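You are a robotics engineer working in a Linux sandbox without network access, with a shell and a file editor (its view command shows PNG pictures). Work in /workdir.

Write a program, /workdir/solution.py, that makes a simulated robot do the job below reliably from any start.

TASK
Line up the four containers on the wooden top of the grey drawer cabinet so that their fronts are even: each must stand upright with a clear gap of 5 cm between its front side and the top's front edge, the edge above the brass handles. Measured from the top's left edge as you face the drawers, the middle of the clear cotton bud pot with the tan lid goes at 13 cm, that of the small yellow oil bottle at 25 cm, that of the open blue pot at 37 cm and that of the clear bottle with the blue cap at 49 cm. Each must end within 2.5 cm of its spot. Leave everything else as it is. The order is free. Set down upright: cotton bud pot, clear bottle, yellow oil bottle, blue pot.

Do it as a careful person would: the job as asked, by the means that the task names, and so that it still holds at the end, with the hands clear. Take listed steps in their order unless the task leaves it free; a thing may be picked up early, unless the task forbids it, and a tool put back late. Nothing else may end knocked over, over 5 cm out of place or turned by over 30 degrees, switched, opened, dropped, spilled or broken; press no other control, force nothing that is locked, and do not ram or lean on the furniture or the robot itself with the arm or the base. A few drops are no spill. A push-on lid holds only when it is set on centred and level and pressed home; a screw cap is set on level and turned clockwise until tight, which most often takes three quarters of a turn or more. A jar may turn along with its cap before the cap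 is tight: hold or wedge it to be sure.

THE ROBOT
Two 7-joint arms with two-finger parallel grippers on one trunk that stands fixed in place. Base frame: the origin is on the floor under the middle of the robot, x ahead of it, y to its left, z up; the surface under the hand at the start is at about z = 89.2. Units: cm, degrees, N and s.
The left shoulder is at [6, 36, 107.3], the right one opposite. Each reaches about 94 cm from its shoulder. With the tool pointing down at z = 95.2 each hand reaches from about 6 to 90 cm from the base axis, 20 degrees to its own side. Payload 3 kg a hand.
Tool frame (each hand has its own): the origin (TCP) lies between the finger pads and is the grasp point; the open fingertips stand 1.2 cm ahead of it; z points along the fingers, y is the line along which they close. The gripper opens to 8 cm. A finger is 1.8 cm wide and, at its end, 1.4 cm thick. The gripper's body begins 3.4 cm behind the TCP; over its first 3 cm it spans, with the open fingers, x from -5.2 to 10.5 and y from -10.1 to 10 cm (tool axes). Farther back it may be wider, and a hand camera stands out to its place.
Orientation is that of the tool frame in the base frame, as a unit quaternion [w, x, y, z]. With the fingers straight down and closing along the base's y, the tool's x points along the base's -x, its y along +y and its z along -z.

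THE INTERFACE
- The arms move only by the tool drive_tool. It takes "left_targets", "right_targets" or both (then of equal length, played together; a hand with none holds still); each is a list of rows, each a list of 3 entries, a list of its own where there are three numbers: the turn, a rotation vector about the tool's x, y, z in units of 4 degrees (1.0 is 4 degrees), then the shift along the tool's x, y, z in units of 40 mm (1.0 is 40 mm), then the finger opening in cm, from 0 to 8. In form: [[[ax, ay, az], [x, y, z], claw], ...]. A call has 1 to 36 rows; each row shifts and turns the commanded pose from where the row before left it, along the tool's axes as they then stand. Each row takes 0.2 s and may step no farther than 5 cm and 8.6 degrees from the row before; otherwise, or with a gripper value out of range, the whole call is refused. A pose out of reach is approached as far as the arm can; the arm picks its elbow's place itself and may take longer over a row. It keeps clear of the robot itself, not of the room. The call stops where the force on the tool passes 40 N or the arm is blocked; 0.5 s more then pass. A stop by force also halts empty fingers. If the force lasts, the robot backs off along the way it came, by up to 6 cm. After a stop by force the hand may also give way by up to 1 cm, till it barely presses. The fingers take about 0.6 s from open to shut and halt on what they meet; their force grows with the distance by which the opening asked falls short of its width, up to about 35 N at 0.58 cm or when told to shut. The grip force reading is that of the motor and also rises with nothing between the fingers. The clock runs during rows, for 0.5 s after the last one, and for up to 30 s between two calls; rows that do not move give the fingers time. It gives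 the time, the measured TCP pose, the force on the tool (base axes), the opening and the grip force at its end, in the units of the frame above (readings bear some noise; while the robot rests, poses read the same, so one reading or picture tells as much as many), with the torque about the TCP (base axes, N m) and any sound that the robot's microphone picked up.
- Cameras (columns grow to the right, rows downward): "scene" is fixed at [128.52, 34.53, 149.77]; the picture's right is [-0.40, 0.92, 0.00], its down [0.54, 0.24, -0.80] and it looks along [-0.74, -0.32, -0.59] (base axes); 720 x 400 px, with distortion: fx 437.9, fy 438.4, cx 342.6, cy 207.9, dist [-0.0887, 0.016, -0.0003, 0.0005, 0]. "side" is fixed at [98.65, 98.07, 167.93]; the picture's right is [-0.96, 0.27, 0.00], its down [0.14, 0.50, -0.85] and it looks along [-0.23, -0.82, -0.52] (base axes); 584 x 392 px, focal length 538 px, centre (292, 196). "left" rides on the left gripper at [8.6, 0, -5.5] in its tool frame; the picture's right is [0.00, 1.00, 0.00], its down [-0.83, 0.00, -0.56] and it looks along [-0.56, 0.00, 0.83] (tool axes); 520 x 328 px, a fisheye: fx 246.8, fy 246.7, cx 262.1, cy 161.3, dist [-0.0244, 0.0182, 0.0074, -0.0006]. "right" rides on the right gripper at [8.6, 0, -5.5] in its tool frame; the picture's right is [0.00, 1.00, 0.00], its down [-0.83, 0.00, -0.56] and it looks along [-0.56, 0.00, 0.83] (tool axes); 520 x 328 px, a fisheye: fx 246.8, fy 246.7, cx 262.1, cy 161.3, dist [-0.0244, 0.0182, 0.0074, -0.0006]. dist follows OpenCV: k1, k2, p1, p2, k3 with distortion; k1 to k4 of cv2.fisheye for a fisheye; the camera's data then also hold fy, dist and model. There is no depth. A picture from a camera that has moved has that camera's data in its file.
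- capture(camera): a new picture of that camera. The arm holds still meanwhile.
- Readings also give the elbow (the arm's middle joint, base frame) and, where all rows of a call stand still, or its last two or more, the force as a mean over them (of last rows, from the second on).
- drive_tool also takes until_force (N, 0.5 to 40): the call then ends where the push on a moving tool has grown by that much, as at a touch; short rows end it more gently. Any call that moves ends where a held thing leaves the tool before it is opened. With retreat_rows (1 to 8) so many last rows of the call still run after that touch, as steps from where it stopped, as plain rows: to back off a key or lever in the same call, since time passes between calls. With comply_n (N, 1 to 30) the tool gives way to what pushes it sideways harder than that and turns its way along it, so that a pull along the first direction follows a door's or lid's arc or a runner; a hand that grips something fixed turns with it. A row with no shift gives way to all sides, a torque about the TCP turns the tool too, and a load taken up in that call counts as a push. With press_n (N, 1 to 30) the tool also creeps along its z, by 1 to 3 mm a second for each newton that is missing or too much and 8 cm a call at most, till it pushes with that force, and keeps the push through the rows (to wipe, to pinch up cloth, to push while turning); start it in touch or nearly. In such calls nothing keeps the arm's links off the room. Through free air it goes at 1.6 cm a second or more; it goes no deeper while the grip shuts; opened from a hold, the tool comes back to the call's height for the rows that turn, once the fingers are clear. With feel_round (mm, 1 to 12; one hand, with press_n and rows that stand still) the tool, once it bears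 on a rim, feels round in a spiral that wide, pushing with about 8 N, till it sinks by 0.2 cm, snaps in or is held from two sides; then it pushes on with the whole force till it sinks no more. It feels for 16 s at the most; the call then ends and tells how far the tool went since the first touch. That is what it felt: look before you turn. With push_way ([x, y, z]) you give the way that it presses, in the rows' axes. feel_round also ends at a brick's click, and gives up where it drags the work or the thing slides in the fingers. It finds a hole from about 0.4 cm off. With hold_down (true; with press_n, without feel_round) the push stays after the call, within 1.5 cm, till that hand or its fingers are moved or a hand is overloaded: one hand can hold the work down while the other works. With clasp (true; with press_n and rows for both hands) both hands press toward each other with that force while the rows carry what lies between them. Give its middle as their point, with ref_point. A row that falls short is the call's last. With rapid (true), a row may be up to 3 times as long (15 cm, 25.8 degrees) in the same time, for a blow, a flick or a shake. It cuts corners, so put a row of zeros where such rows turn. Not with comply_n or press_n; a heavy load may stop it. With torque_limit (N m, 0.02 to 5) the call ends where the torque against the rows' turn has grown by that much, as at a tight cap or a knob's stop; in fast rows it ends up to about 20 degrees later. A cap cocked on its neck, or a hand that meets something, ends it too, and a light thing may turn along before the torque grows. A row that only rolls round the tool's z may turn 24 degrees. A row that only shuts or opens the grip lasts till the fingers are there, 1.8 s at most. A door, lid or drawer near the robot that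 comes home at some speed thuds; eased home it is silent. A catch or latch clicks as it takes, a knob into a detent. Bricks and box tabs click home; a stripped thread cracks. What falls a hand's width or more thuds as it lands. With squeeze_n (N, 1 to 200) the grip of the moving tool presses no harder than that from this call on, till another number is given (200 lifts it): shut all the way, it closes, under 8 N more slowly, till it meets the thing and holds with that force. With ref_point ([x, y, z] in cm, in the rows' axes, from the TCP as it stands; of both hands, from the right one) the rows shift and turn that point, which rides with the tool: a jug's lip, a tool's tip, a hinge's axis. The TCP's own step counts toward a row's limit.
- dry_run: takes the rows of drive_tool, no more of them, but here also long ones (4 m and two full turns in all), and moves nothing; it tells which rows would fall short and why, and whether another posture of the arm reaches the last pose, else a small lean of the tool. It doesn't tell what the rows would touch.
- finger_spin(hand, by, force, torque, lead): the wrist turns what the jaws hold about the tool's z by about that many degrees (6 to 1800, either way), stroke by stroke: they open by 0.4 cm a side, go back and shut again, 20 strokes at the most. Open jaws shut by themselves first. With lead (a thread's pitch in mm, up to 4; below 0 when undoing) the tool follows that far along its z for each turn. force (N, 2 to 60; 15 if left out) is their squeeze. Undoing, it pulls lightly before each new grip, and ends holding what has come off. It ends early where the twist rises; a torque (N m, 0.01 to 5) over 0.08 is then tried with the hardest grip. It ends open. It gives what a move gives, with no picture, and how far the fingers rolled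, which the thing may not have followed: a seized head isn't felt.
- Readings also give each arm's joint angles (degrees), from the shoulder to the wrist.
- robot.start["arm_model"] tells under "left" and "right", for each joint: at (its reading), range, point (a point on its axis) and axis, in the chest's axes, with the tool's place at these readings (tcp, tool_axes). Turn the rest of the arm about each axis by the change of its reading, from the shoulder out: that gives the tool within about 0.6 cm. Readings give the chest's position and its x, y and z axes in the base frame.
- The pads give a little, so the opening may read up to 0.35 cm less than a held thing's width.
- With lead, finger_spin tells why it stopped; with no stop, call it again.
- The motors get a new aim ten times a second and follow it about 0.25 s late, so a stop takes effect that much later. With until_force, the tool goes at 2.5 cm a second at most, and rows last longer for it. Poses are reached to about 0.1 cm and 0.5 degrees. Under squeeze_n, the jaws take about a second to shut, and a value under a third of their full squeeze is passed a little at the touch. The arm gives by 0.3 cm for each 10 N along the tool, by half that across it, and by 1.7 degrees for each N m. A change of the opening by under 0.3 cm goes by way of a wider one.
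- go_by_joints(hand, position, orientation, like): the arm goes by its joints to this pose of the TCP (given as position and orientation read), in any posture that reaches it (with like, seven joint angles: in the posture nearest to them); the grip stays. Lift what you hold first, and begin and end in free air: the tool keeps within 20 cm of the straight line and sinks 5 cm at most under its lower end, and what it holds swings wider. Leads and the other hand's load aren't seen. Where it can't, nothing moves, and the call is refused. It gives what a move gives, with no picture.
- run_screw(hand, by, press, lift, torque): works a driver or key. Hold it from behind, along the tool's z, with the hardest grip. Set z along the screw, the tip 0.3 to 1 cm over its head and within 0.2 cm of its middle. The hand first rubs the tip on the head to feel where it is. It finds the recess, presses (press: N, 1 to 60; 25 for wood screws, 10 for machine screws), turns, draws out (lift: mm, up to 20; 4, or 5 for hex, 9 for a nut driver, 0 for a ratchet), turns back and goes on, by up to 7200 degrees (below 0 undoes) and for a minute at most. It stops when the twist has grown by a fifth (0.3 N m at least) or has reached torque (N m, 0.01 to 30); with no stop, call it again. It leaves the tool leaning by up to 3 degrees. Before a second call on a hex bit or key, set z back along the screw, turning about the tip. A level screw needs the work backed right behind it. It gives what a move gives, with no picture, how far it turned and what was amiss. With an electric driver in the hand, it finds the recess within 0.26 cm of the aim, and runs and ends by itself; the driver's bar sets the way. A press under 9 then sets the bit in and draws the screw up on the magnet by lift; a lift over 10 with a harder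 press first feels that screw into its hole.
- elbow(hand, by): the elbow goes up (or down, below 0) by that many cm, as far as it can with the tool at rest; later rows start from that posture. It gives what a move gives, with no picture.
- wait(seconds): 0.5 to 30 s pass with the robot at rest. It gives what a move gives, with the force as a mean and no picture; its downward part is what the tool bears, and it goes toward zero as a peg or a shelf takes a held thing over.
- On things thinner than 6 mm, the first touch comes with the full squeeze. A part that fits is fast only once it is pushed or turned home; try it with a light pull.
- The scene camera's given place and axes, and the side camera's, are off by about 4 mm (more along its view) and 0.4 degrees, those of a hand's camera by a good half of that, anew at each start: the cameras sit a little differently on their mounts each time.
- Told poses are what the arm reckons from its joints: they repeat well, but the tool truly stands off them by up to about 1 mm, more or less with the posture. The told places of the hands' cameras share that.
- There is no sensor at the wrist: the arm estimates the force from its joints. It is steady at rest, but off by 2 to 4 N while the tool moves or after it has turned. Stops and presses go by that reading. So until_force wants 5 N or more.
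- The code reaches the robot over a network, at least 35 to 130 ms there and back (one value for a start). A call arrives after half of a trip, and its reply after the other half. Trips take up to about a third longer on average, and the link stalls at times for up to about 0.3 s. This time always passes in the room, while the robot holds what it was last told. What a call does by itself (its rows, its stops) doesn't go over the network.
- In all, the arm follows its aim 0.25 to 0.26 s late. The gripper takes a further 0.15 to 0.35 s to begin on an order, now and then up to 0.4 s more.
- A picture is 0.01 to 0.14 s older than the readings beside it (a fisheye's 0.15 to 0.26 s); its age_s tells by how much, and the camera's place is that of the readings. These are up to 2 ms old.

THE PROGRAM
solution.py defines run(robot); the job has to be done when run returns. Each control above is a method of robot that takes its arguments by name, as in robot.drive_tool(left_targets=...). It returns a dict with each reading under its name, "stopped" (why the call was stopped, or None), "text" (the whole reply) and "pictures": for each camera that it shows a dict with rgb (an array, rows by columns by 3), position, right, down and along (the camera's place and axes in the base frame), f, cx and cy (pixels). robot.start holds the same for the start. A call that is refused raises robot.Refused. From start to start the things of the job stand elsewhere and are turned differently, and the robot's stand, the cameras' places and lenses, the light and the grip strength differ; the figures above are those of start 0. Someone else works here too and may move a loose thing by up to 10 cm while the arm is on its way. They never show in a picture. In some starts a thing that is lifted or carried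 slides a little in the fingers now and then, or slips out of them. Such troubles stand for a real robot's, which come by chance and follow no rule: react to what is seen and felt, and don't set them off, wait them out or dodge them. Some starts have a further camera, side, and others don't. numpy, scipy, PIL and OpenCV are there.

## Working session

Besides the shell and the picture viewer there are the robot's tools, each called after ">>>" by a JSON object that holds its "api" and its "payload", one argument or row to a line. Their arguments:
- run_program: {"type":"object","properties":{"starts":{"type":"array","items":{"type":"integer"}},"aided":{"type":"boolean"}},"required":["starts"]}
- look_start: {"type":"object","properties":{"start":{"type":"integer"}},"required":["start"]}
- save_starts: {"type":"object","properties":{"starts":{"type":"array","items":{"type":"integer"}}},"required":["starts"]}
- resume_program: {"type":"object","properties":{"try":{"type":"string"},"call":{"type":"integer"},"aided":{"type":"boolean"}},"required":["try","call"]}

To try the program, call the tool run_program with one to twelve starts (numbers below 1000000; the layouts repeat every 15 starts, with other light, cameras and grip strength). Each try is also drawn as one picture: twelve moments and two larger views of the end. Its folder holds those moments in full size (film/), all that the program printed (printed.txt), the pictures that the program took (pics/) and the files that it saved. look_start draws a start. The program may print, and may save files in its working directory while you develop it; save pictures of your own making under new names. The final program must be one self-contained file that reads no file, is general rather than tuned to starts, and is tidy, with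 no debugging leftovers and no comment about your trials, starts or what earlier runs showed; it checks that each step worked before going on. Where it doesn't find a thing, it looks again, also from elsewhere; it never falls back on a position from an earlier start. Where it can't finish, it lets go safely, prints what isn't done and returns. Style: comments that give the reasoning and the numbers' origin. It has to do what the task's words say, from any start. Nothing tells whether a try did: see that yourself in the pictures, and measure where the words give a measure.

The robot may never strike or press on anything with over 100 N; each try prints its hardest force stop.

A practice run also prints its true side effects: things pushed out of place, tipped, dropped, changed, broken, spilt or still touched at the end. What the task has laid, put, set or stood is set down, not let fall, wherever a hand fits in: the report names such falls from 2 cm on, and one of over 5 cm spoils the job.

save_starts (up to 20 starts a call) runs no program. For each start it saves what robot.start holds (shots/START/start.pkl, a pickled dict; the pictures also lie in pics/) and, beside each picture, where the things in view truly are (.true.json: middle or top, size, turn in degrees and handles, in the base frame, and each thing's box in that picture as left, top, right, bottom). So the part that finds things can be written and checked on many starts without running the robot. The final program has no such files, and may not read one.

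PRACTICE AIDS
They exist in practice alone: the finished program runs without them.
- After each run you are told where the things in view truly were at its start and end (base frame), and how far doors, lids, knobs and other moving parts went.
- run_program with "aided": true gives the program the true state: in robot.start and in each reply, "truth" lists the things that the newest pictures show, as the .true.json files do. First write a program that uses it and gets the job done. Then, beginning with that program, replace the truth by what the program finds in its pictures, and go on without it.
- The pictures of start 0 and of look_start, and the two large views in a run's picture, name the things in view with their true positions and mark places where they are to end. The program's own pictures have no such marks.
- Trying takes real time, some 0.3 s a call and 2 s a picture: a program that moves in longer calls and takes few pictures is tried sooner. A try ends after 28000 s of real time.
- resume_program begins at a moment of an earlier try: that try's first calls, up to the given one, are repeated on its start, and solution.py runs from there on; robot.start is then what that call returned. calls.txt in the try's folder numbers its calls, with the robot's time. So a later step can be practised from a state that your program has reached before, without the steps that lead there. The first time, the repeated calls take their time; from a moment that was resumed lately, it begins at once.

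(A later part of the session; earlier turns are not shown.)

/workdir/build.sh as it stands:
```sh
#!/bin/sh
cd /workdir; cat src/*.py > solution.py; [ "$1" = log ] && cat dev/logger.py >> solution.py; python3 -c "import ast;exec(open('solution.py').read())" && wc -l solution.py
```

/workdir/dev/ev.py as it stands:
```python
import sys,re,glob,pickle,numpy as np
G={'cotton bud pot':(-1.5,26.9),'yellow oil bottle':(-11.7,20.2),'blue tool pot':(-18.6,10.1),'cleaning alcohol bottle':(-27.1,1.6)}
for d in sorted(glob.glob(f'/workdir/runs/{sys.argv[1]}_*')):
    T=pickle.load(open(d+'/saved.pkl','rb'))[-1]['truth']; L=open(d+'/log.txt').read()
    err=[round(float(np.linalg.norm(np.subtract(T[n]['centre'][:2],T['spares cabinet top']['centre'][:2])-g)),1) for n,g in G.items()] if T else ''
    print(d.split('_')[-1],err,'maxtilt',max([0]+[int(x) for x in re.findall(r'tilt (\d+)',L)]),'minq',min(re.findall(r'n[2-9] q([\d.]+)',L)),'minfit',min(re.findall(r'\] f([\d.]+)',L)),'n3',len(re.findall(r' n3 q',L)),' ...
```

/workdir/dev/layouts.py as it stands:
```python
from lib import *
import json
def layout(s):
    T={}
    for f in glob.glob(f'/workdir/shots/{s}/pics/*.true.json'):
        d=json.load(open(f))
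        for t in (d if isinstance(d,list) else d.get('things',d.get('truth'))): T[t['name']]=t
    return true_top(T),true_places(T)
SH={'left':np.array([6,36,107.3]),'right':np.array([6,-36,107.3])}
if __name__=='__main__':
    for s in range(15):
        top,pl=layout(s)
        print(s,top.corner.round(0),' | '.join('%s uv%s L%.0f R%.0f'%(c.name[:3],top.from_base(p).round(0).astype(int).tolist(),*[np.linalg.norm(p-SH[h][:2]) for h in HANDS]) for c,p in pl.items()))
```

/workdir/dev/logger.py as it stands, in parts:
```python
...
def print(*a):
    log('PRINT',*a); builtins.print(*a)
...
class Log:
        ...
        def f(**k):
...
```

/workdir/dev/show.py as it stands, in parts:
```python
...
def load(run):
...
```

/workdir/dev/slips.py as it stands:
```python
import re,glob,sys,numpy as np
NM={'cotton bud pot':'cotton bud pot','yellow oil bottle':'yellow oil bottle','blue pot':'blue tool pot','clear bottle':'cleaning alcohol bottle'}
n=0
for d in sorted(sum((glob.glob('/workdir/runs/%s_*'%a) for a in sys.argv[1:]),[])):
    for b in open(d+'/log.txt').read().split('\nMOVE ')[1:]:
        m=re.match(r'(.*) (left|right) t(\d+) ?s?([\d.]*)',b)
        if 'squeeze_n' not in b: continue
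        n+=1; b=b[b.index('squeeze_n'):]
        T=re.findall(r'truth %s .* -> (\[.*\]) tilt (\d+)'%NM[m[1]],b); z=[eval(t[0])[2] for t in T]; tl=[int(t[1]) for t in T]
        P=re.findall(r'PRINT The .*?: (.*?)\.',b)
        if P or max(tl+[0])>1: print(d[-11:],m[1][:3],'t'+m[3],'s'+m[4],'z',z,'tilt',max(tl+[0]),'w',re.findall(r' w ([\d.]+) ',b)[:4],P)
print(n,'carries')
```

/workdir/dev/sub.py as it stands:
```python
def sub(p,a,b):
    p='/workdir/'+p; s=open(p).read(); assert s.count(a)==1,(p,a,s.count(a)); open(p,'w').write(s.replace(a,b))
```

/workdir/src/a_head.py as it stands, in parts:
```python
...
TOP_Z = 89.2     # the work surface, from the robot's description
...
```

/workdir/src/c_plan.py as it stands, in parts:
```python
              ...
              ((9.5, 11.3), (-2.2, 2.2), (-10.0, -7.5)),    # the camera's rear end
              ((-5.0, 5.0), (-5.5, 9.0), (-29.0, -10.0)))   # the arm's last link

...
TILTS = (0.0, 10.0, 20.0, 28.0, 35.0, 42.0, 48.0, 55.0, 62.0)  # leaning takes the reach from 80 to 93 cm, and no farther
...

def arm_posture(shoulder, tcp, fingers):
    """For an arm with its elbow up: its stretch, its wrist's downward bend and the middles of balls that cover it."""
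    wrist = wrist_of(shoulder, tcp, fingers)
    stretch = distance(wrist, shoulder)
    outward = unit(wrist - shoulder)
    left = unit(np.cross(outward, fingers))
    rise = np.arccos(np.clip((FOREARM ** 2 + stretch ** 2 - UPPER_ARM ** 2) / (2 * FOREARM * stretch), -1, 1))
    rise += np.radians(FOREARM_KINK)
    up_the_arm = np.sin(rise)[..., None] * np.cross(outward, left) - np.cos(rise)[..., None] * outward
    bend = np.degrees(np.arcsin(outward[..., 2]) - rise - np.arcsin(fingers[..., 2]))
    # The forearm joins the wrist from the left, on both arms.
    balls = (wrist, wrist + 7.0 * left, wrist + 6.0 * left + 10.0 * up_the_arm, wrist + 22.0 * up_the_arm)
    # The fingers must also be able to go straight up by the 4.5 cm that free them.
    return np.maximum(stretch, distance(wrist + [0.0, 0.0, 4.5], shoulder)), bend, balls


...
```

>>> {"api": "run_program", "payload": {
  "starts": [30,44,45],
  "aided": true
}}

```text
start 30: the program ran to its end; ended at 201 s after 124 calls; force stops 0; side effects: none; picture: runs/016_start30/film.png
truly, at the start (base frame, cm): cotton bud pot middle [93.8, 15.2, 93.9], turned 41.0 degrees; spares cabinet top middle [85.4, -7.6, 88.1], turned -45.0 degrees; cleaning alcohol bottle middle [67.4, -2.1, 96.0], turned 176.0 degrees; yellow oil bottle middle [77.4, 2.7, 92.2], turned 101.0 degrees; blue tool pot middle [80.0, -5.4, 93.5], turned -157.0 degrees; cap middle [67.4, -2.1, 102.1], turned 176.0 degrees
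truly, at the end (base frame, cm): cotton bud pot middle [83.9, 19.2, 93.9], turned 41.0 degrees; spares cabinet top middle [85.4, -7.6, 88.1], turned -45.0 degrees; cleaning alcohol bottle middle [57.9, -6.3, 96.0], turned 176.0 degrees; yellow oil bottle middle [73.7, 12.3, 92.2], turned 112.0 degrees; blue tool pot middle [66.5, 2.2, 93.5], turned 164.0 degrees; cap middle [57.9, -6.3, 102.1], turned 176.0 degrees
truly, parts that move: top spares cabinet drawer slides from 0 (shut) to 475 (open) mm: 0 at the start, 0 to 0 on the way, 0 at the end; middle right parts cabinet drawer slides from 0 (shut) to 125 (open) mm: 0 at the start, 0 to 0 on the way, 0 at the end; top right parts cabinet drawer slides from 0 (shut) to 125 (open) mm: 0 at the start, 0 to 0 on the way, 0 at the end; middle middle parts cabinet drawer slides from 0 (shut) to 125 (open) mm: 0 at the start, 0 to 0 on the way, 0 at the end; top middle parts cabinet drawer slides from 0 (shut) to 125 (open) mm: 0 at the start, 0 to 0 on the way, 0 at the end; bottom right parts cabinet drawer slides from 0 (shut) to 125 (open) mm: 0 at the start, 0 to 0 on the way, 0 at the end; bottom middle parts cabinet drawer slides from 0 (shut) to 125 (open) mm: 0 at the start, 0 to 0 on the way, 0 at the end; second spares cabinet drawer slides from 0 (shut) to 475 (open) mm: 0 at the start, 0 to 0 on the way, 0 at the end
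The yellow oil bottle: the blue pot has moved. Looking again.
All four containers stand on their spots.

start 44: the program ran to its end; ended at 166 s after 99 calls; force stops 0; side effects: none; picture: runs/016_start44/film.png
truly, at the start (base frame, cm): cotton bud pot middle [88.0, 15.2, 93.9], turned 178.0 degrees; spares cabinet top middle [81.9, -11.1, 88.1], turned -45.0 degrees; cleaning alcohol bottle middle [67.0, -18.1, 96.0], turned 27.0 degrees; yellow oil bottle middle [74.7, 2.2, 92.2], turned 66.0 degrees; blue tool pot middle [78.4, -10.9, 93.5], turned 34.0 degrees; cap middle [67.0, -18.1, 102.1], turned 27.0 degrees; top right parts cabinet drawer middle [87.3, -34.8, 112.5], slid to 0.0 (shut 0.0, open 12.5); middle right parts cabinet drawer middle [87.3, -34.8, 102.7], slid to 0.0 (shut 0.0, open 12.5); top middle parts cabinet drawer middle [96.4, -25.6, 112.5], slid to 0.0 (shut 0.0, open 12.5); middle middle parts cabinet drawer middle [96.4, -25.6, 102.7], slid to 0.0 (shut 0.0, open 12.5); bottom right parts cabinet drawer middle [87.3, -34.8, 93.0], slid to 0.0 (shut 0.0, open 12.5); bottom middle parts cabinet drawer middle [96.4, -25.6, 93.0], slid to 0.0 (shut 0.0, open 12.5); top left parts cabinet drawer middle [105.5, -16.5, 112.5], slid to 0.0 (shut 0.0, open 12.5); middle left parts cabinet drawer middle [105.5, -16.5, 102.7], slid to 0.0 (shut 0.0, open 12.5); top spares cabinet drawer middle [76.0, -5.3, 77.9], slid to 0.0 (shut 0.0, open 47.5)
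truly, at the end (base frame, cm): cotton bud pot middle [80.1, 15.7, 93.9], turned -177.0 degrees; spares cabinet top middle [81.9, -11.1, 88.1], turned -45.0 degrees; cleaning alcohol bottle middle [54.0, -9.9, 96.0], turned 33.0 degrees; yellow oil bottle middle [70.0, 8.8, 92.2], turned 66.0 degrees; blue tool pot middle [62.9, -1.3, 93.5], turned -15.0 degrees; cap middle [54.0, -9.9, 102.1], turned 33.0 degrees
truly, parts that move: top right parts cabinet drawer slides from 0 (shut) to 125 (open) mm: 0 at the start, 0 to 0 on the way, 0 at the end; middle right parts cabinet drawer slides from 0 (shut) to 125 (open) mm: 0 at the start, 0 to 0 on the way, 0 at the end; top middle parts cabinet drawer slides from 0 (shut) to 125 (open) mm: 0 at the start, 0 to 0 on the way, 0 at the end; middle middle parts cabinet drawer slides from 0 (shut) to 125 (open) mm: 0 at the start, 0 to 0 on the way, 0 at the end; bottom right parts cabinet drawer slides from 0 (shut) to 125 (open) mm: 0 at the start, 0 to 0 on the way, 0 at the end; bottom middle parts cabinet drawer slides from 0 (shut) to 125 (open) mm: 0 at the start, 0 to 0 on the way, 0 at the end; top left parts cabinet drawer slides from 0 (shut) to 125 (open) mm: 0 at the start, 0 to 0 on the way, 0 at the end; middle left parts cabinet drawer slides from 0 (shut) to 125 (open) mm: 0 at the start, 0 to 0 on the way, 0 at the end
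All four containers stand on their spots.

start 45: the program ran to its end; ended at 376 s after 221 calls; force stops 0; side effects: none; picture: runs/016_start45/film.png
truly, at the start (base frame, cm): cotton bud pot middle [93.8, 15.2, 93.9], turned 41.0 degrees; spares cabinet top middle [85.4, -7.6, 88.1], turned -45.0 degrees; cleaning alcohol bottle middle [67.4, -2.0, 96.0], turned 176.0 degrees; yellow oil bottle middle [77.4, 2.7, 92.2], turned 101.0 degrees; blue tool pot middle [80.0, -5.3, 93.5], turned -157.0 degrees; cap middle [67.4, -2.0, 102.1], turned 176.0 degrees; top right parts cabinet drawer middle [90.8, -31.2, 112.5], slid to 0.0 (shut 0.0, open 12.5); middle right parts cabinet drawer middle [90.8, -31.2, 102.7], slid to 0.0 (shut 0.0, open 12.5); bottom right parts cabinet drawer middle [90.8, -31.2, 93.0], slid to 0.0 (shut 0.0, open 12.5); top middle parts cabinet drawer middle [99.9, -22.1, 112.5], slid to 0.0 (shut 0.0, open 12.5); middle middle parts cabinet drawer middle [99.9, -22.1, 102.7], slid to 0.0 (shut 0.0, open 12.5)
truly, at the end (base frame, cm): cotton bud pot middle [83.7, 19.2, 93.9], turned 41.0 degrees; spares cabinet top middle [85.4, -7.6, 88.1], turned -45.0 degrees; cleaning alcohol bottle middle [58.2, -6.2, 96.0], turned -109.0 degrees; yellow oil bottle middle [73.6, 12.3, 92.2], turned 122.0 degrees; blue tool pot middle [80.0, -5.3, 93.5], turned -157.0 degrees; cap middle [58.2, -6.2, 102.1], turned -109.0 degrees
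truly, parts that move: top right parts cabinet drawer slides from 0 (shut) to 125 (open) mm: 0 at the start, 0 to 0 on the way, 0 at the end; middle right parts cabinet drawer slides from 0 (shut) to 125 (open) mm: 0 at the start, 0 to 0 on the way, 0 at the end; bottom right parts cabinet drawer slides from 0 (shut) to 125 (open) mm: 0 at the start, 0 to 0 on the way, 0 at the end; top middle parts cabinet drawer slides from 0 (shut) to 125 (open) mm: 0 at the start, 0 to 0 on the way, 0 at the end; middle middle parts cabinet drawer slides from 0 (shut) to 125 (open) mm: 0 at the start, 0 to 0 on the way, 0 at the end; top spares cabinet drawer slides from 0 (shut) to 475 (open) mm: 0 at the start, 0 to 0 on the way, 0 at the end; bottom middle parts cabinet drawer slides from 0 (shut) to 125 (open) mm: 0 at the start, 0 to 0 on the way, 0 at the end; second spares cabinet drawer slides from 0 (shut) to 475 (open) mm: 0 at the start, 0 to 0 on the way, 0 at the end
The clear bottle: it slid in the fingers. Looking again.
The clear bottle: the carry was stopped. Looking again.
The blue pot: the fingers did not get round it. Looking again.
The blue pot: the fingers did not get round it. Looking again.
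The blue pot: the fingers did not get round it. Looking again.
The blue pot: the fingers did not get round it. Looking again.
The blue pot: the fingers did not get round it. Looking again.
The blue pot: the fingers did not get round it. Looking again.
The blue pot: the fingers did not get round it. Looking again.
The blue pot: the fingers did not get round it. Looking again.
Not done: the blue pot was last seen 15.2 cm from its spot.
```

```bash
cd /workdir && python3 dev/ev.py 016; python3 dev/slips.py 016; grep -n -E "^MOVE|PRINT" runs/016_start45/log.txt; awk '/^MOVE blue/{n++} n==1||n==4' runs/016_start45/log.txt | grep -v locate | cut -c1-230
```

```text
start30 [0.1, 0.3, 0.4, 0.5] maxtilt 1 minq 0.00 minfit 0.30 n3 0 cleL48 yelL42 yelL42 cotL48 bluL42
start44 [0.3, 0.4, 0.5, 0.9] maxtilt 1 minq 0.00 minfit 0.22 n3 0 yelL42 cotL48 cleR42 bluL42
start45 [0.2, 0.3, 15.3, 0.2] maxtilt 2 minq 0.00 minfit 0.28 n3 0 cleL48 cleL48 cleR42 yelL42 cotL48 bluL42 bluL42 bluL42 bluL48 bluL48 bluL42 bluL48 bluL42
016_start30 yel t42 s1.0 z [93.7, 92.2] tilt 1 w ['2.32', '2.32', '2.32', '5.02'] ['the blue pot has moved']
016_start45 cle t48 s1.6 z [96.0, 96.0] tilt 1 w ['4.49', '4.49', '4.49', '7.49'] ['it slid in the fingers']
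016_start45 cle t48 s1.6 z [97.5, 96.1, 96.1, 96.0] tilt 2 w ['4.52', '4.52', '2.87', '0.0'] ['the carry was stopped']
14 carries
12:MOVE clear bottle left t48 s1.6 y-35>-35 c0.9 [67.27 -2.18]>[58.04 -6.15]
30:PRINT The clear bottle: it slid in the fingers. Looking again.
44:MOVE clear bottle left t48 s1.6 y-35>-35 c0.9 [67.4  -2.09]>[58.04 -6.15]
67:PRINT The clear bottle: the carry was stopped. Looking again.
84:MOVE clear bottle right t42 s1.6 y30>30 c1.2 [63.41 -5.79]>[58.04 -6.15]
122:MOVE yellow oil bottle left t42 s1.0 y-45>-25 c153.4 [77.35  2.43]>[73.36 12.47]
160:MOVE cotton bud pot left t48 s1.9 y-10>-10 c1.1 [93.62 15.35]>[83.6 19.2]
200:MOVE blue pot left t42 s1.9 y-35>-85 c12.6 [79.98 -5.29]>[66.55  2.31]
214:PRINT The blue pot: the fingers did not get round it. Looking again.
226:MOVE blue pot left t42 s1.9 y-35>-85 c12.8 [79.84 -5.24]>[66.55  2.31]
240:PRINT The blue pot: the fingers did not get round it. Looking again.
252:MOVE blue pot left t42 s1.9 y-35>-85 c17.5 [79.79 -5.2 ]>[66.55  2.31]
266:PRINT The blue pot: the fingers did not get round it. Looking again.
278:MOVE blue pot left t48 s1.9 y-35>-85 c23.9 [79.79 -5.2 ]>[66.55  2.31]
292:PRINT The blue pot: the fingers did not get round it. Looking again.
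305:MOVE blue pot left t48 s1.9 y-35>-85 c38.9 [79.74 -5.2 ]>[66.55  2.31]
319:PRINT The blue pot: the fingers did not get round it. Looking again.
331:MOVE blue pot left t42 s1.9 y-35>-85 c67.8 [79.79 -5.2 ]>[66.55  2.31]
345:PRINT The blue pot: the fingers did not get round it. Looking again.
357:MOVE blue pot left t48 s1.9 y-35>-85 c103.8 [79.84 -5.2 ]>[66.55  2.31]
371:PRINT The blue pot: the fingers did not get round it. Looking again.
384:MOVE blue pot left t42 s1.9 y-35>-85 c152.7 [79.79 -5.2 ]>[66.55  2.31]
398:PRINT The blue pot: the fingers did not get round it. Looking again.
410:PRINT Not done: the blue pot was last seen 15.2 cm from its spot.
MOVE blue pot left t42 s1.9 y-35>-85 c12.6 [79.98 -5.29]>[66.55  2.31]
  t195.5 left 11  [68.49, 2.64, 109.16] w 7.99 0.1 F [-0.4, 2.0, -0.4] q [24, 13, 5, 114, 17, 11, -22]  
    pic 48 right look
    pic 49 left reach_round
    fit blue pot [79.98 -5.29  0.  ] -> [79.77 -5.34  0.11] f0.67 p1.00
    dry every row is in reach
  t204.5 left 12 {'until_force': 10.0} [78.52, -4.16, 100.17] w 7.99 0.1 F [-0.1, -1.2, 0.3] q [27, 40, 3, 86, 11, 12, -16]  
    pic 50 right look
    pic 51 left reach_round
    fit blue pot [79.98 -5.29  0.  ] -> [79.84 -5.24  0.17] f0.46 p1.00
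        truth cleaning alcohol bottle [58.0, -6.1, 96.0] -> [58.1, -6.2, 96.0] tilt 0 yaw -108.0
        truth cap [58.0, -6.1, 102.1] -> [58.1, -6.2, 102.1] tilt 0 yaw -108.0
  t208.1 left 13 {'until_force': 7.0} [78.64, -4.27, 97.27] w 7.99 0.1 F [-1.2, 1.1, -0.6] q [26, 44, 5, 86, 11, 8, -17] stopped in row 13 (left hand): the arm was blocked (forearm on something outside); the commanded pose is now 
PRINT The blue pot: the fingers did not get round it. Looking again.
        truth cleaning alcohol bottle [58.1, -6.2, 96.0] -> [58.1, -6.1, 96.0] tilt 0 yaw -108.0
        truth cap [58.1, -6.2, 102.1] -> [58.1, -6.1, 102.1] tilt 0 yaw -108.0
  t209.5 left 4  [78.64, -4.23, 99.98] w 7.99 0.1 F [-0.7, 1.4, -0.5] q [26, 41, 4, 86, 11, 10, -16]  {'the left forearm leant on something, up to 9 N': '', 'hardest press of base, trunk or arm so far': '42 N', 'stops so far': 1}
  t211.2 left 6  [78.63, -4.24, 109.12] w 7.99 0.0 F [-1.1, 1.0, 0.1] q [27, 34, 2, 83, 9, 20, -14]  {'hardest press of base, trunk or arm so far': '42 N', 'stops so far': 1}
  t214.6 left 14  [54.0, 32.98, 125.97] w 7.99 0.1 F [-0.5, 2.0, -0.6] q [4, -22, -5, 118, 15, 71, -54]  {'hardest press of base, trunk or arm so far': '42 N', 'stops so far': 1}
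    pic 52 left survey
    pic 53 right survey
MOVE blue pot left t48 s1.9 y-35>-85 c23.9 [79.79 -5.2 ]>[66.55  2.31]
  t262.1 left 11  [67.37, 3.74, 109.94] w 7.99 0.1 F [0.0, -0.1, 1.0] q [15, 11, 15, 120, 22, 3, -28]  {'hardest press of base, trunk or arm so far': '46 N', 'stops so far': 3}
    pic 66 right look
    pic 67 left reach_round
    fit blue pot [79.79 -5.2   0.  ] -> [79.96 -5.5   0.05] f0.67 p1.00
    dry every row is in reach
  t272.1 left 13 {'until_force': 10.0} [78.27, -4.2, 100.33] w 7.99 0.0 F [0.9, -0.3, 0.9] q [23, 41, 9, 89, 12, 2, -20]  {'hardest press of base, trunk or arm so far': '46 N', 'stops so far': 3}
    pic 68 right look
    pic 69 left reach_round
    fit blue pot [79.79 -5.2   0.  ] -> [79.74 -5.2   0.23] f0.47 p0.99
        truth cleaning alcohol bottle [58.1, -6.1, 96.0] -> [58.2, -6.2, 96.0] tilt 1 yaw -109.0
        truth cap [58.1, -6.1, 102.1] -> [58.3, -6.3, 102.1] tilt 1 yaw -109.0
  t275.0 left 13 {'until_force': 7.0} [78.53, -4.26, 98.44] w 7.99 0.0 F [-1.3, -0.2, -1.2] q [23, 43, 9, 89, 12, 0, -20] stopped in row 11 (left hand): the arm was blocked (forearm on something outside); the commanded pose is now
PRINT The blue pot: the fingers did not get round it. Looking again.
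        truth cleaning alcohol bottle [58.2, -6.2, 96.0] -> [58.1, -6.2, 96.0] tilt 0 yaw -109.0
        truth cap [58.3, -6.3, 102.1] -> [58.1, -6.2, 102.1] tilt 0 yaw -109.0
  t276.1 left 3  [78.51, -4.23, 100.08] w 7.99 0.1 F [-0.1, 0.5, -1.6] q [24, 41, 8, 89, 12, 2, -19]  {'the left forearm leant on something, up to 8 N': '', 'hardest press of base, trunk or arm so far': '46 N', 'stops so far': 4}
  t278.1 left 7  [78.49, -4.25, 110.25] w 7.99 0.0 F [0.3, -0.1, -2.4] q [26, 33, 4, 86, 10, 12, -15]  {'hardest press of base, trunk or arm so far': '46 N', 'stops so far': 4}
  t281.4 left 14  [54.04, 33.02, 125.94] w 7.99 0.1 F [0.2, 1.0, -1.3] q [-9, -22, 5, 118, 19, 72, -58]  {'hardest press of base, trunk or arm so far': '46 N', 'stops so far': 4}
  t282.7 left J  [54.09, 33.05, 125.98] w 7.99 F [0.9, 1.5, -1.5] q [10, -22, -10, 119, 12, 70, -53] 
    pic 70 left survey
    pic 71 right survey
```

```bash
cd /workdir && ls runs/016_start45/film | head -30; ls runs/016_start45/; sed -n 118,135p runs/016_start45/calls.txt | cut -c1-150
```

```text
00_0s.png
01_30s.png
02_47s.png
03_69s.png
04_91s.png
05_111s.png
06_148s.png
07_181s.png
08_218s.png
09_262s.png
10_318s.png
11_376s.png
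calls.txt
film
film.png
log.txt
pics
printed.txt
saved.pkl
solution.py
118 195.6 s capture
119 195.7 s dry_run
120 204.5 s drive_tool
121 204.6 s capture
122 204.7 s capture
123 208.1 s drive_tool
124 209.5 s drive_tool
125 211.2 s drive_tool
126 214.6 s drive_tool
127 214.6 s capture
128 214.7 s capture
129 217.8 s drive_tool
130 217.8 s capture
131 217.9 s capture
132 218.0 s dry_run
133 226.9 s drive_tool
134 226.9 s capture
135 227.0 s capture
```

View /workdir/runs/016_start45/film.png

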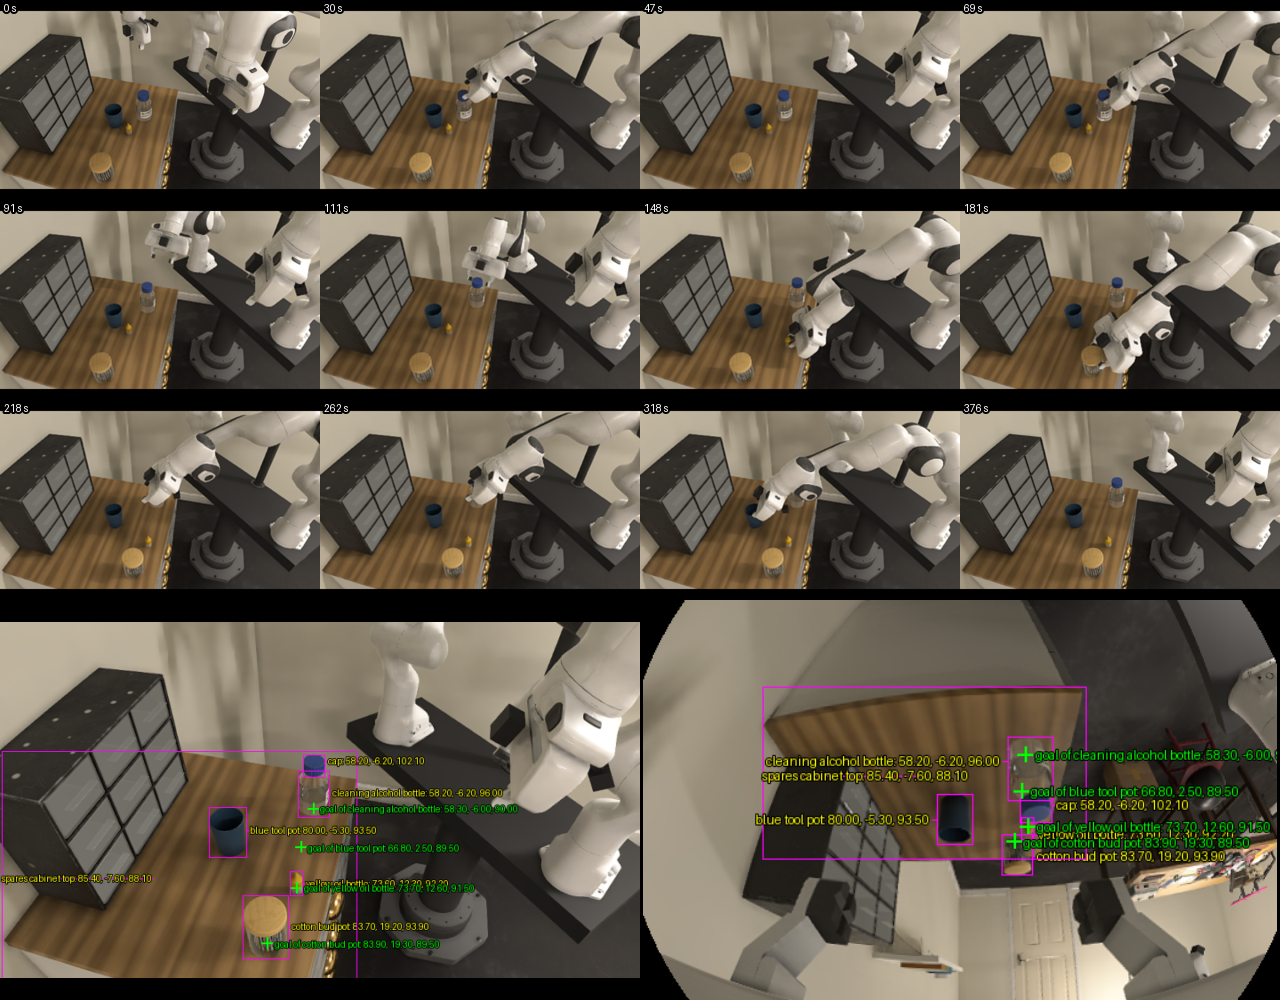

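```bash
cd /workdir && python3 - <<'E'
import cv2,pickle,numpy as np
a=[cv2.imread('runs/016_start45/film/%s.png'%n) for n in ('06_148s','07_181s','10_318s','05_111s')]
print(a[0].shape)
a=[cv2.resize(x,(800,int(800*x.shape[0]/x.shape[1])),interpolation=cv2.INTER_CUBIC) for x in a]
S=pickle.load(open('runs/016_start45/saved.pkl','rb'))
b=[cv2.imdecode(S[i]['pic']['png'],1)[...,::-1] for i in (48,50)]
b=[cv2.resize(x,(800,505),interpolation=cv2.INTER_CUBIC) for x in b]
cv2.imwrite('dev/m1.png',np.vstack([np.hstack(a[:2]),np.hstack(a[2:]),np.hstack(b)]))
print(S[50]['state'].keys())
st=pickle.load(open('shots/0/start.pkl','rb')); print(st['arm_model'])
E
```

```text
(400, 640, 3)
dict_keys(['stopped', 'text', 't', 'left_position', 'left_orientation', 'left_wrist_force', 'left_torque', 'left_width', 'left_gripper_force', 'left_joint angles', 'left_elbow', 'right_position', 'right_orientation', 'right_wrist_force', 'right_torque', 'right_width', 'right_gripper_force', 'right_joint angles', 'right_elbow', "left joints allow a turn about the tool's z of", 'chest position', 'chest axes'])
{'left': {'at': [6.05, -8.05, 5.92, 111.19, 0.84, 76.81, 11.82], 'range': [[-164.0, 164.0], [-99.0, 99.0], [-164.0, 164.0], [6.0, 174.0], [-164.0, 164.0], [-33.0, 179.0], [-209.0, 119.0]], 'point': [[6.0, 36.0, 0.0], [6.0, 36.0, 0.0], [1.6, 36.47, 31.29], [9.59, 34.76, 32.44], [48.02, 26.66, 31.71], [48.02, 26.66, 31.71], [56.63, 24.88, 21.01]], 'axis': [[0.0, 0.0, -1.0], [0.1054, 0.9944, 0.0], [0.1392, -0.0148, -0.9902], [0.2065, 0.9783, 0.0144], [-0.9533, 0.1978, 0.2281], [0.2032, 0.9791, 0.0002], [0.0, -0.0002, 1.0]], 'slides': [False, False, False, False, False, False, False], 'tcp': [56.63, 24.88, 11.01], 'tool_axes': [[-1.0, -0.0016, 0.0], [-0.0016, 1.0, 0.0002], [0.0, 0.0002, -1.0]]},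 'right': {'at': [12.07, -3.16, 5.16, 104.12, 0.28, 79.08, 17.07], 'range': [[-164.0, 164.0], [-99.0, 99.0], [-164.0, 164.0], [6.0, 174.0], [-164.0, 164.0], [-33.0, 179.0], [-209.0, 119.0]], 'point': [[6.0, -36.0, 0.0], [6.0, -36.0, 0.0], [4.3, -36.36, 31.55], [12.16, -33.92, 32.0], [49.67, -22.29, 32.8], [49.67, -22.29, 32.8], [58.07, -19.69, 22.09]], 'axis': [[0.0, 0.0, 1.0], [-0.2092, 0.9779, 0.0], [-0.0539, -0.0115, 0.9985], [-0.2962, 0.9551, -0.005], [0.938, 0.2899, -0.1903], [-0.2953, 0.9554, -0.0002], [-0.0007, -0.0004, -1.0]], 'slides': [False, False, False, False, False, False, False], 'tcp': [58.06, -19.7, 12.09], 'tool_axes': [[-1.0, -0.0019, 0.0007], [-0.0019, 1.0, -0.0004], [-0.0007, -0.0004, -1.0]]}}
```

View /workdir/dev/m1.png

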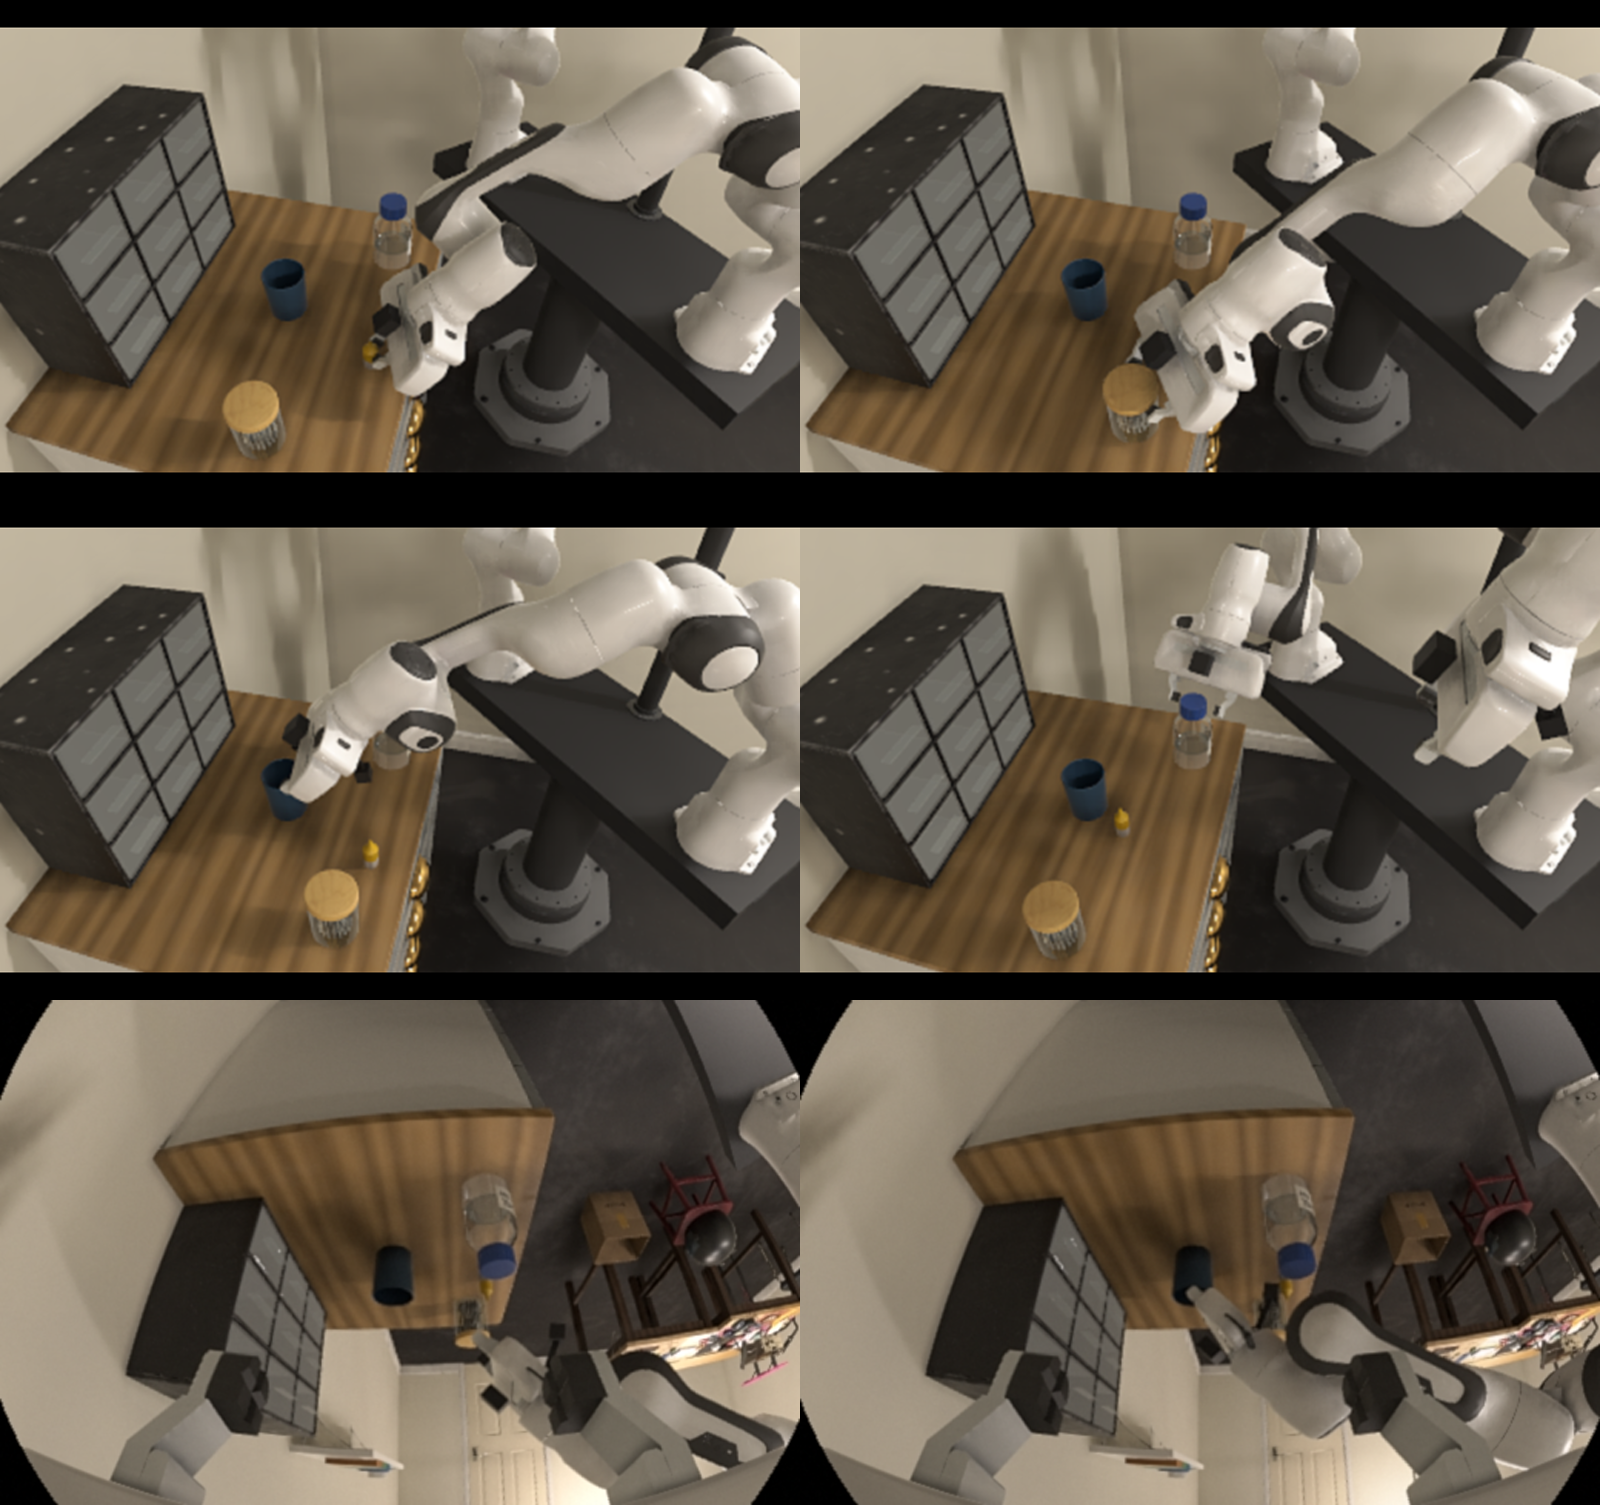

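```bash
cd /workdir && cat dev/post.py; cat dev/plantest.py; cat dev/t_hard.py
```

```text
import re,glob,sys,numpy as np
for f in sorted(glob.glob('/workdir/runs/%s*/log.txt'%sys.argv[1])):
    out={'left':[],'right':[]}; gate=None
    for l in open(f):
        m=re.match(r'MOVE (.*) (left|right) t(\d+)',l)
        if m: gate=m; continue
        m=re.match(r'  t[\d.]+ (left|right) \w+ .*?\[(.*?)\] w .* q (\[.*?\])',l)
        if m:
            p=eval('[%s]'%m[2]); q=eval(m[3])
            if gate: out[m[1]].append('%s%s(%d,%d,%d)'%(gate[1][0],gate[3],*q[:3])); gate=None
            elif abs(p[2]-126)<.5: out[m[1]].append('P%d,%d'%(q[0],q[2]))
    print(f.split('/')[-2][4:],' '.join(out['left'][:12]),'||',' '.join(out['right'][:8]))
from layouts import *
import time
def solve(top,places,log=None,P=None):
    P=P or Planner(top,SH); places=dict(places); out=[]
    for _ in range(9):
        todo=[c for c in CONTAINERS if np.linalg.norm(places[c]-top.spot(c))>.5]
        if not todo: return True,out
        m=P.next_move(places,todo)
        if m is None: return False,out
        out.append((m,dict(places))); places[m.item]=m.path[-1]
    return False,out
def show(out): return ' | '.join('%s %s t%d s%.1f y%d>%d c%.0f'%(m.item.name[:3],m.hand[0],m.grip.tilt,m.grip.short,m.yaws[0],m.yaws[-1],m.cost) for m,_ in out)
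if __name__=='__main__':
  seed=int(sys.argv[1]); rng=np.random.default_rng(seed); N=int(sys.argv[2]); tot=bad=far=0
  for s in range(seed%2,15,2):
    top,pl=layout(s); t0=time.time(); ok,out=solve(top,pl); print(s,ok,show(out),'%.0fs'%(time.time()-t0),flush=True)
    for m,places in out:
        n=0
        while n<N:
            p=places[m.item]+rng.uniform(5,10)*heading(rng.uniform(0,360)); u,v=top.from_base(p); r=m.item.radius
            if min(u,62-u,v)<r+.5 or v>41.2-r-.5 or any(np.linalg.norm(p-q)<r+o.radius+.5 for o,q in without(places,m.item).items()): continue
            d=[np.linalg.norm(p-SH[h][:2]) for h in HANDS]; n+=1
            if min(d)>93.5: far+=1; continue
            t0=time.time(); ok,o=solve(top,{**places,m.item:p}); tot+=1; bad+=not ok
            if not ok or len(o)>len({m.item for m,_ in o}): print('   ','ok  ' if ok else 'FAIL',m.item.name[:3],'uv %.1f %.1f'%(u,v),'L%.1f R%.1f'%tuple(d),{c.name[:3]:top.from_base(q).round().astype(int).tolist() for c,q in without(places,m.item).items()},show(o),'%.0fs'%(time.time()-t0),flush=True)
  print('total',tot,'bad',bad,'far',far)
from plantest import *
def go(label,top,pl):
    t0=time.time(); ok,o=solve(top,pl); print(label,ok,show(o),'%.0fs'%(time.time()-t0),flush=True)
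for s in (0,7,11): go(s,*layout(s))
top,pl=layout(2); pl[OIL]=top.spot(OIL); pl[BUDS]=np.array([92.8,-9.4]); go('s2',top,pl)
top,pl=layout(1); pl[OIL]=top.spot(OIL)
for d in (93,94.5,96):
    pl[BUDS]=SH['left'][:2]+d*heading(-16); go(d,top,pl)
top,pl=layout(10); pl[BUDS]=top.spot(BUDS)
for uv in ([20.9,35.5],[14,32],[18.2,33]):
    pl[OIL]=top.to_base(uv); go(uv,top,pl)
```

```bash
cd /workdir/dev && python3 - <<'E'
from sub import sub
sub('src/c_plan.py','((-5.0, 5.0), (-5.5, 9.0), (-29.0, -10.0)))   # the arm\'s last link','((-5.0, 5.0), (-9.0, 9.0), (-29.0, -10.0)))   # the arm\'s last link')
sub('src/c_plan.py','def arm_posture(shoulder, tcp, fingers):','def arm_posture(shoulder, tcp, fingers):')
sub('src/c_plan.py','''    # The forearm joins the wrist from the left, on both arms.
    balls = (wrist, wrist + 7.0 * left, wrist + 6.0 * left + 10.0 * up_the_arm, wrist + 22.0 * up_the_arm)
''','''    # The two arms are mirror images: each forearm swings out by 13 cm toward the other arm to join its wrist.
    inward = -np.sign(shoulder[1]) * left
    balls = [wrist + aside * inward + back * up_the_arm for aside, back in ((0, 0), (9, 0), (7, 10), (3, 20))]
''')
E
cd /workdir && ./build.sh && cat > dev/t_arm.py <<'E'
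import sys,glob,pickle,numpy as np,cv2
sys.path.insert(0,'/workdir'); exec(''.join(open(f).read() for f in sorted(glob.glob('/workdir/src/*.py'))))
AM=pickle.load(open('/workdir/shots/0/start.pkl','rb'))['arm_model']
def fk(h,q,st):
    m=AM[h]; P=np.array(m['point']+[m['tcp']],float); A=np.array(m['axis'],float)
    for j in range(7):
        R=Rotation.from_rotvec(A[j]*np.radians(q[j]-m['at'][j])); o=P[j].copy()
        P[j+1:]=R.apply(P[j+1:]-o)+o
        if j<6: A[j+1:]=R.apply(A[j+1:])
    ax=np.array(st['chest axes']); return P@ax+st['chest position'],A@ax
def model(h,st):
    w,x,y,z=st[h+'_orientation']; f=Rotation.from_quat([x,y,z,w]).apply([0,0,1]); P,A=fk(h,st[h+'_joint angles'],st)
    return P,A,f,arm_posture(P[0],np.array(st[h+'_position']),f)[2]
if __name__=='__main__':
    rows=[]
    for d in sorted(sum((glob.glob('/workdir/runs/%s_*/saved.pkl'%a) for a in sys.argv[1:]),[])):
        for s in pickle.load(open(d,'rb')):
            if s['tag'][0]!='carry': continue
            h=s['cam']; st=s['state']; P,A,f,b=model(h,st); inw=-np.sign(P[0][1])*A[5]
            rows.append([h=='left',np.degrees(np.arccos(-f[2])),*(P[5]-b[0]),*(P[5]+9*inw-b[1]),(P[5]+9*inw)[2]-TOP_Z])
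    r=np.array(rows); np.set_printoptions(suppress=True,precision=1,linewidth=200)
    for L in (1,0):
        for t in TILTS:
            k=(r[:,0]==L)&(abs(r[:,1]-t)<2)
            if k.any(): print('LR'[1-L],t,k.sum(),'wrist err max %.1f dz min %.1f | hub err max %.1f dz min %.1f | hub h min %.1f'%(np.linalg.norm(r[k,2:5],axis=1).max(),r[k,4].min(),np.linalg.norm(r[k,5:8],axis=1).max(),r[k,7].min(),r[k,8].min()))
E
python3 dev/t_arm.py 009 010 011 012 013 014 015 016
```

```text
1096 solution.py
L 0.0 7 wrist err max 0.8 dz min -0.1 | hub err max 1.2 dz min -0.0 | hub h min 25.5
L 10.0 41 wrist err max 1.7 dz min -0.1 | hub err max 2.5 dz min -0.2 | hub h min 23.0
L 20.0 17 wrist err max 2.1 dz min -0.0 | hub err max 3.1 dz min -0.3 | hub h min 20.6
L 28.0 54 wrist err max 3.3 dz min -0.3 | hub err max 4.7 dz min -0.9 | hub h min 17.4
L 35.0 15 wrist err max 2.6 dz min -0.1 | hub err max 3.8 dz min -0.3 | hub h min 21.1
L 42.0 63 wrist err max 9.6 dz min -0.1 | hub err max 13.7 dz min -2.0 | hub h min 11.8
L 48.0 28 wrist err max 9.3 dz min -0.1 | hub err max 13.2 dz min -2.2 | hub h min 13.3
L 55.0 3 wrist err max 8.8 dz min -2.7 | hub err max 12.5 dz min -8.8 | hub h min 10.5
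R 0.0 143 wrist err max 1.1 dz min -0.1 | hub err max 1.6 dz min -0.1 | hub h min 28.5
R 10.0 10 wrist err max 0.8 dz min -0.1 | hub err max 1.2 dz min -0.1 | hub h min 23.5
R 20.0 1 wrist err max 0.4 dz min 0.0 | hub err max 0.6 dz min -0.1 | hub h min 21.5
R 42.0 13 wrist err max 5.2 dz min 0.1 | hub err max 7.4 dz min -2.2 | hub h min 21.4
```

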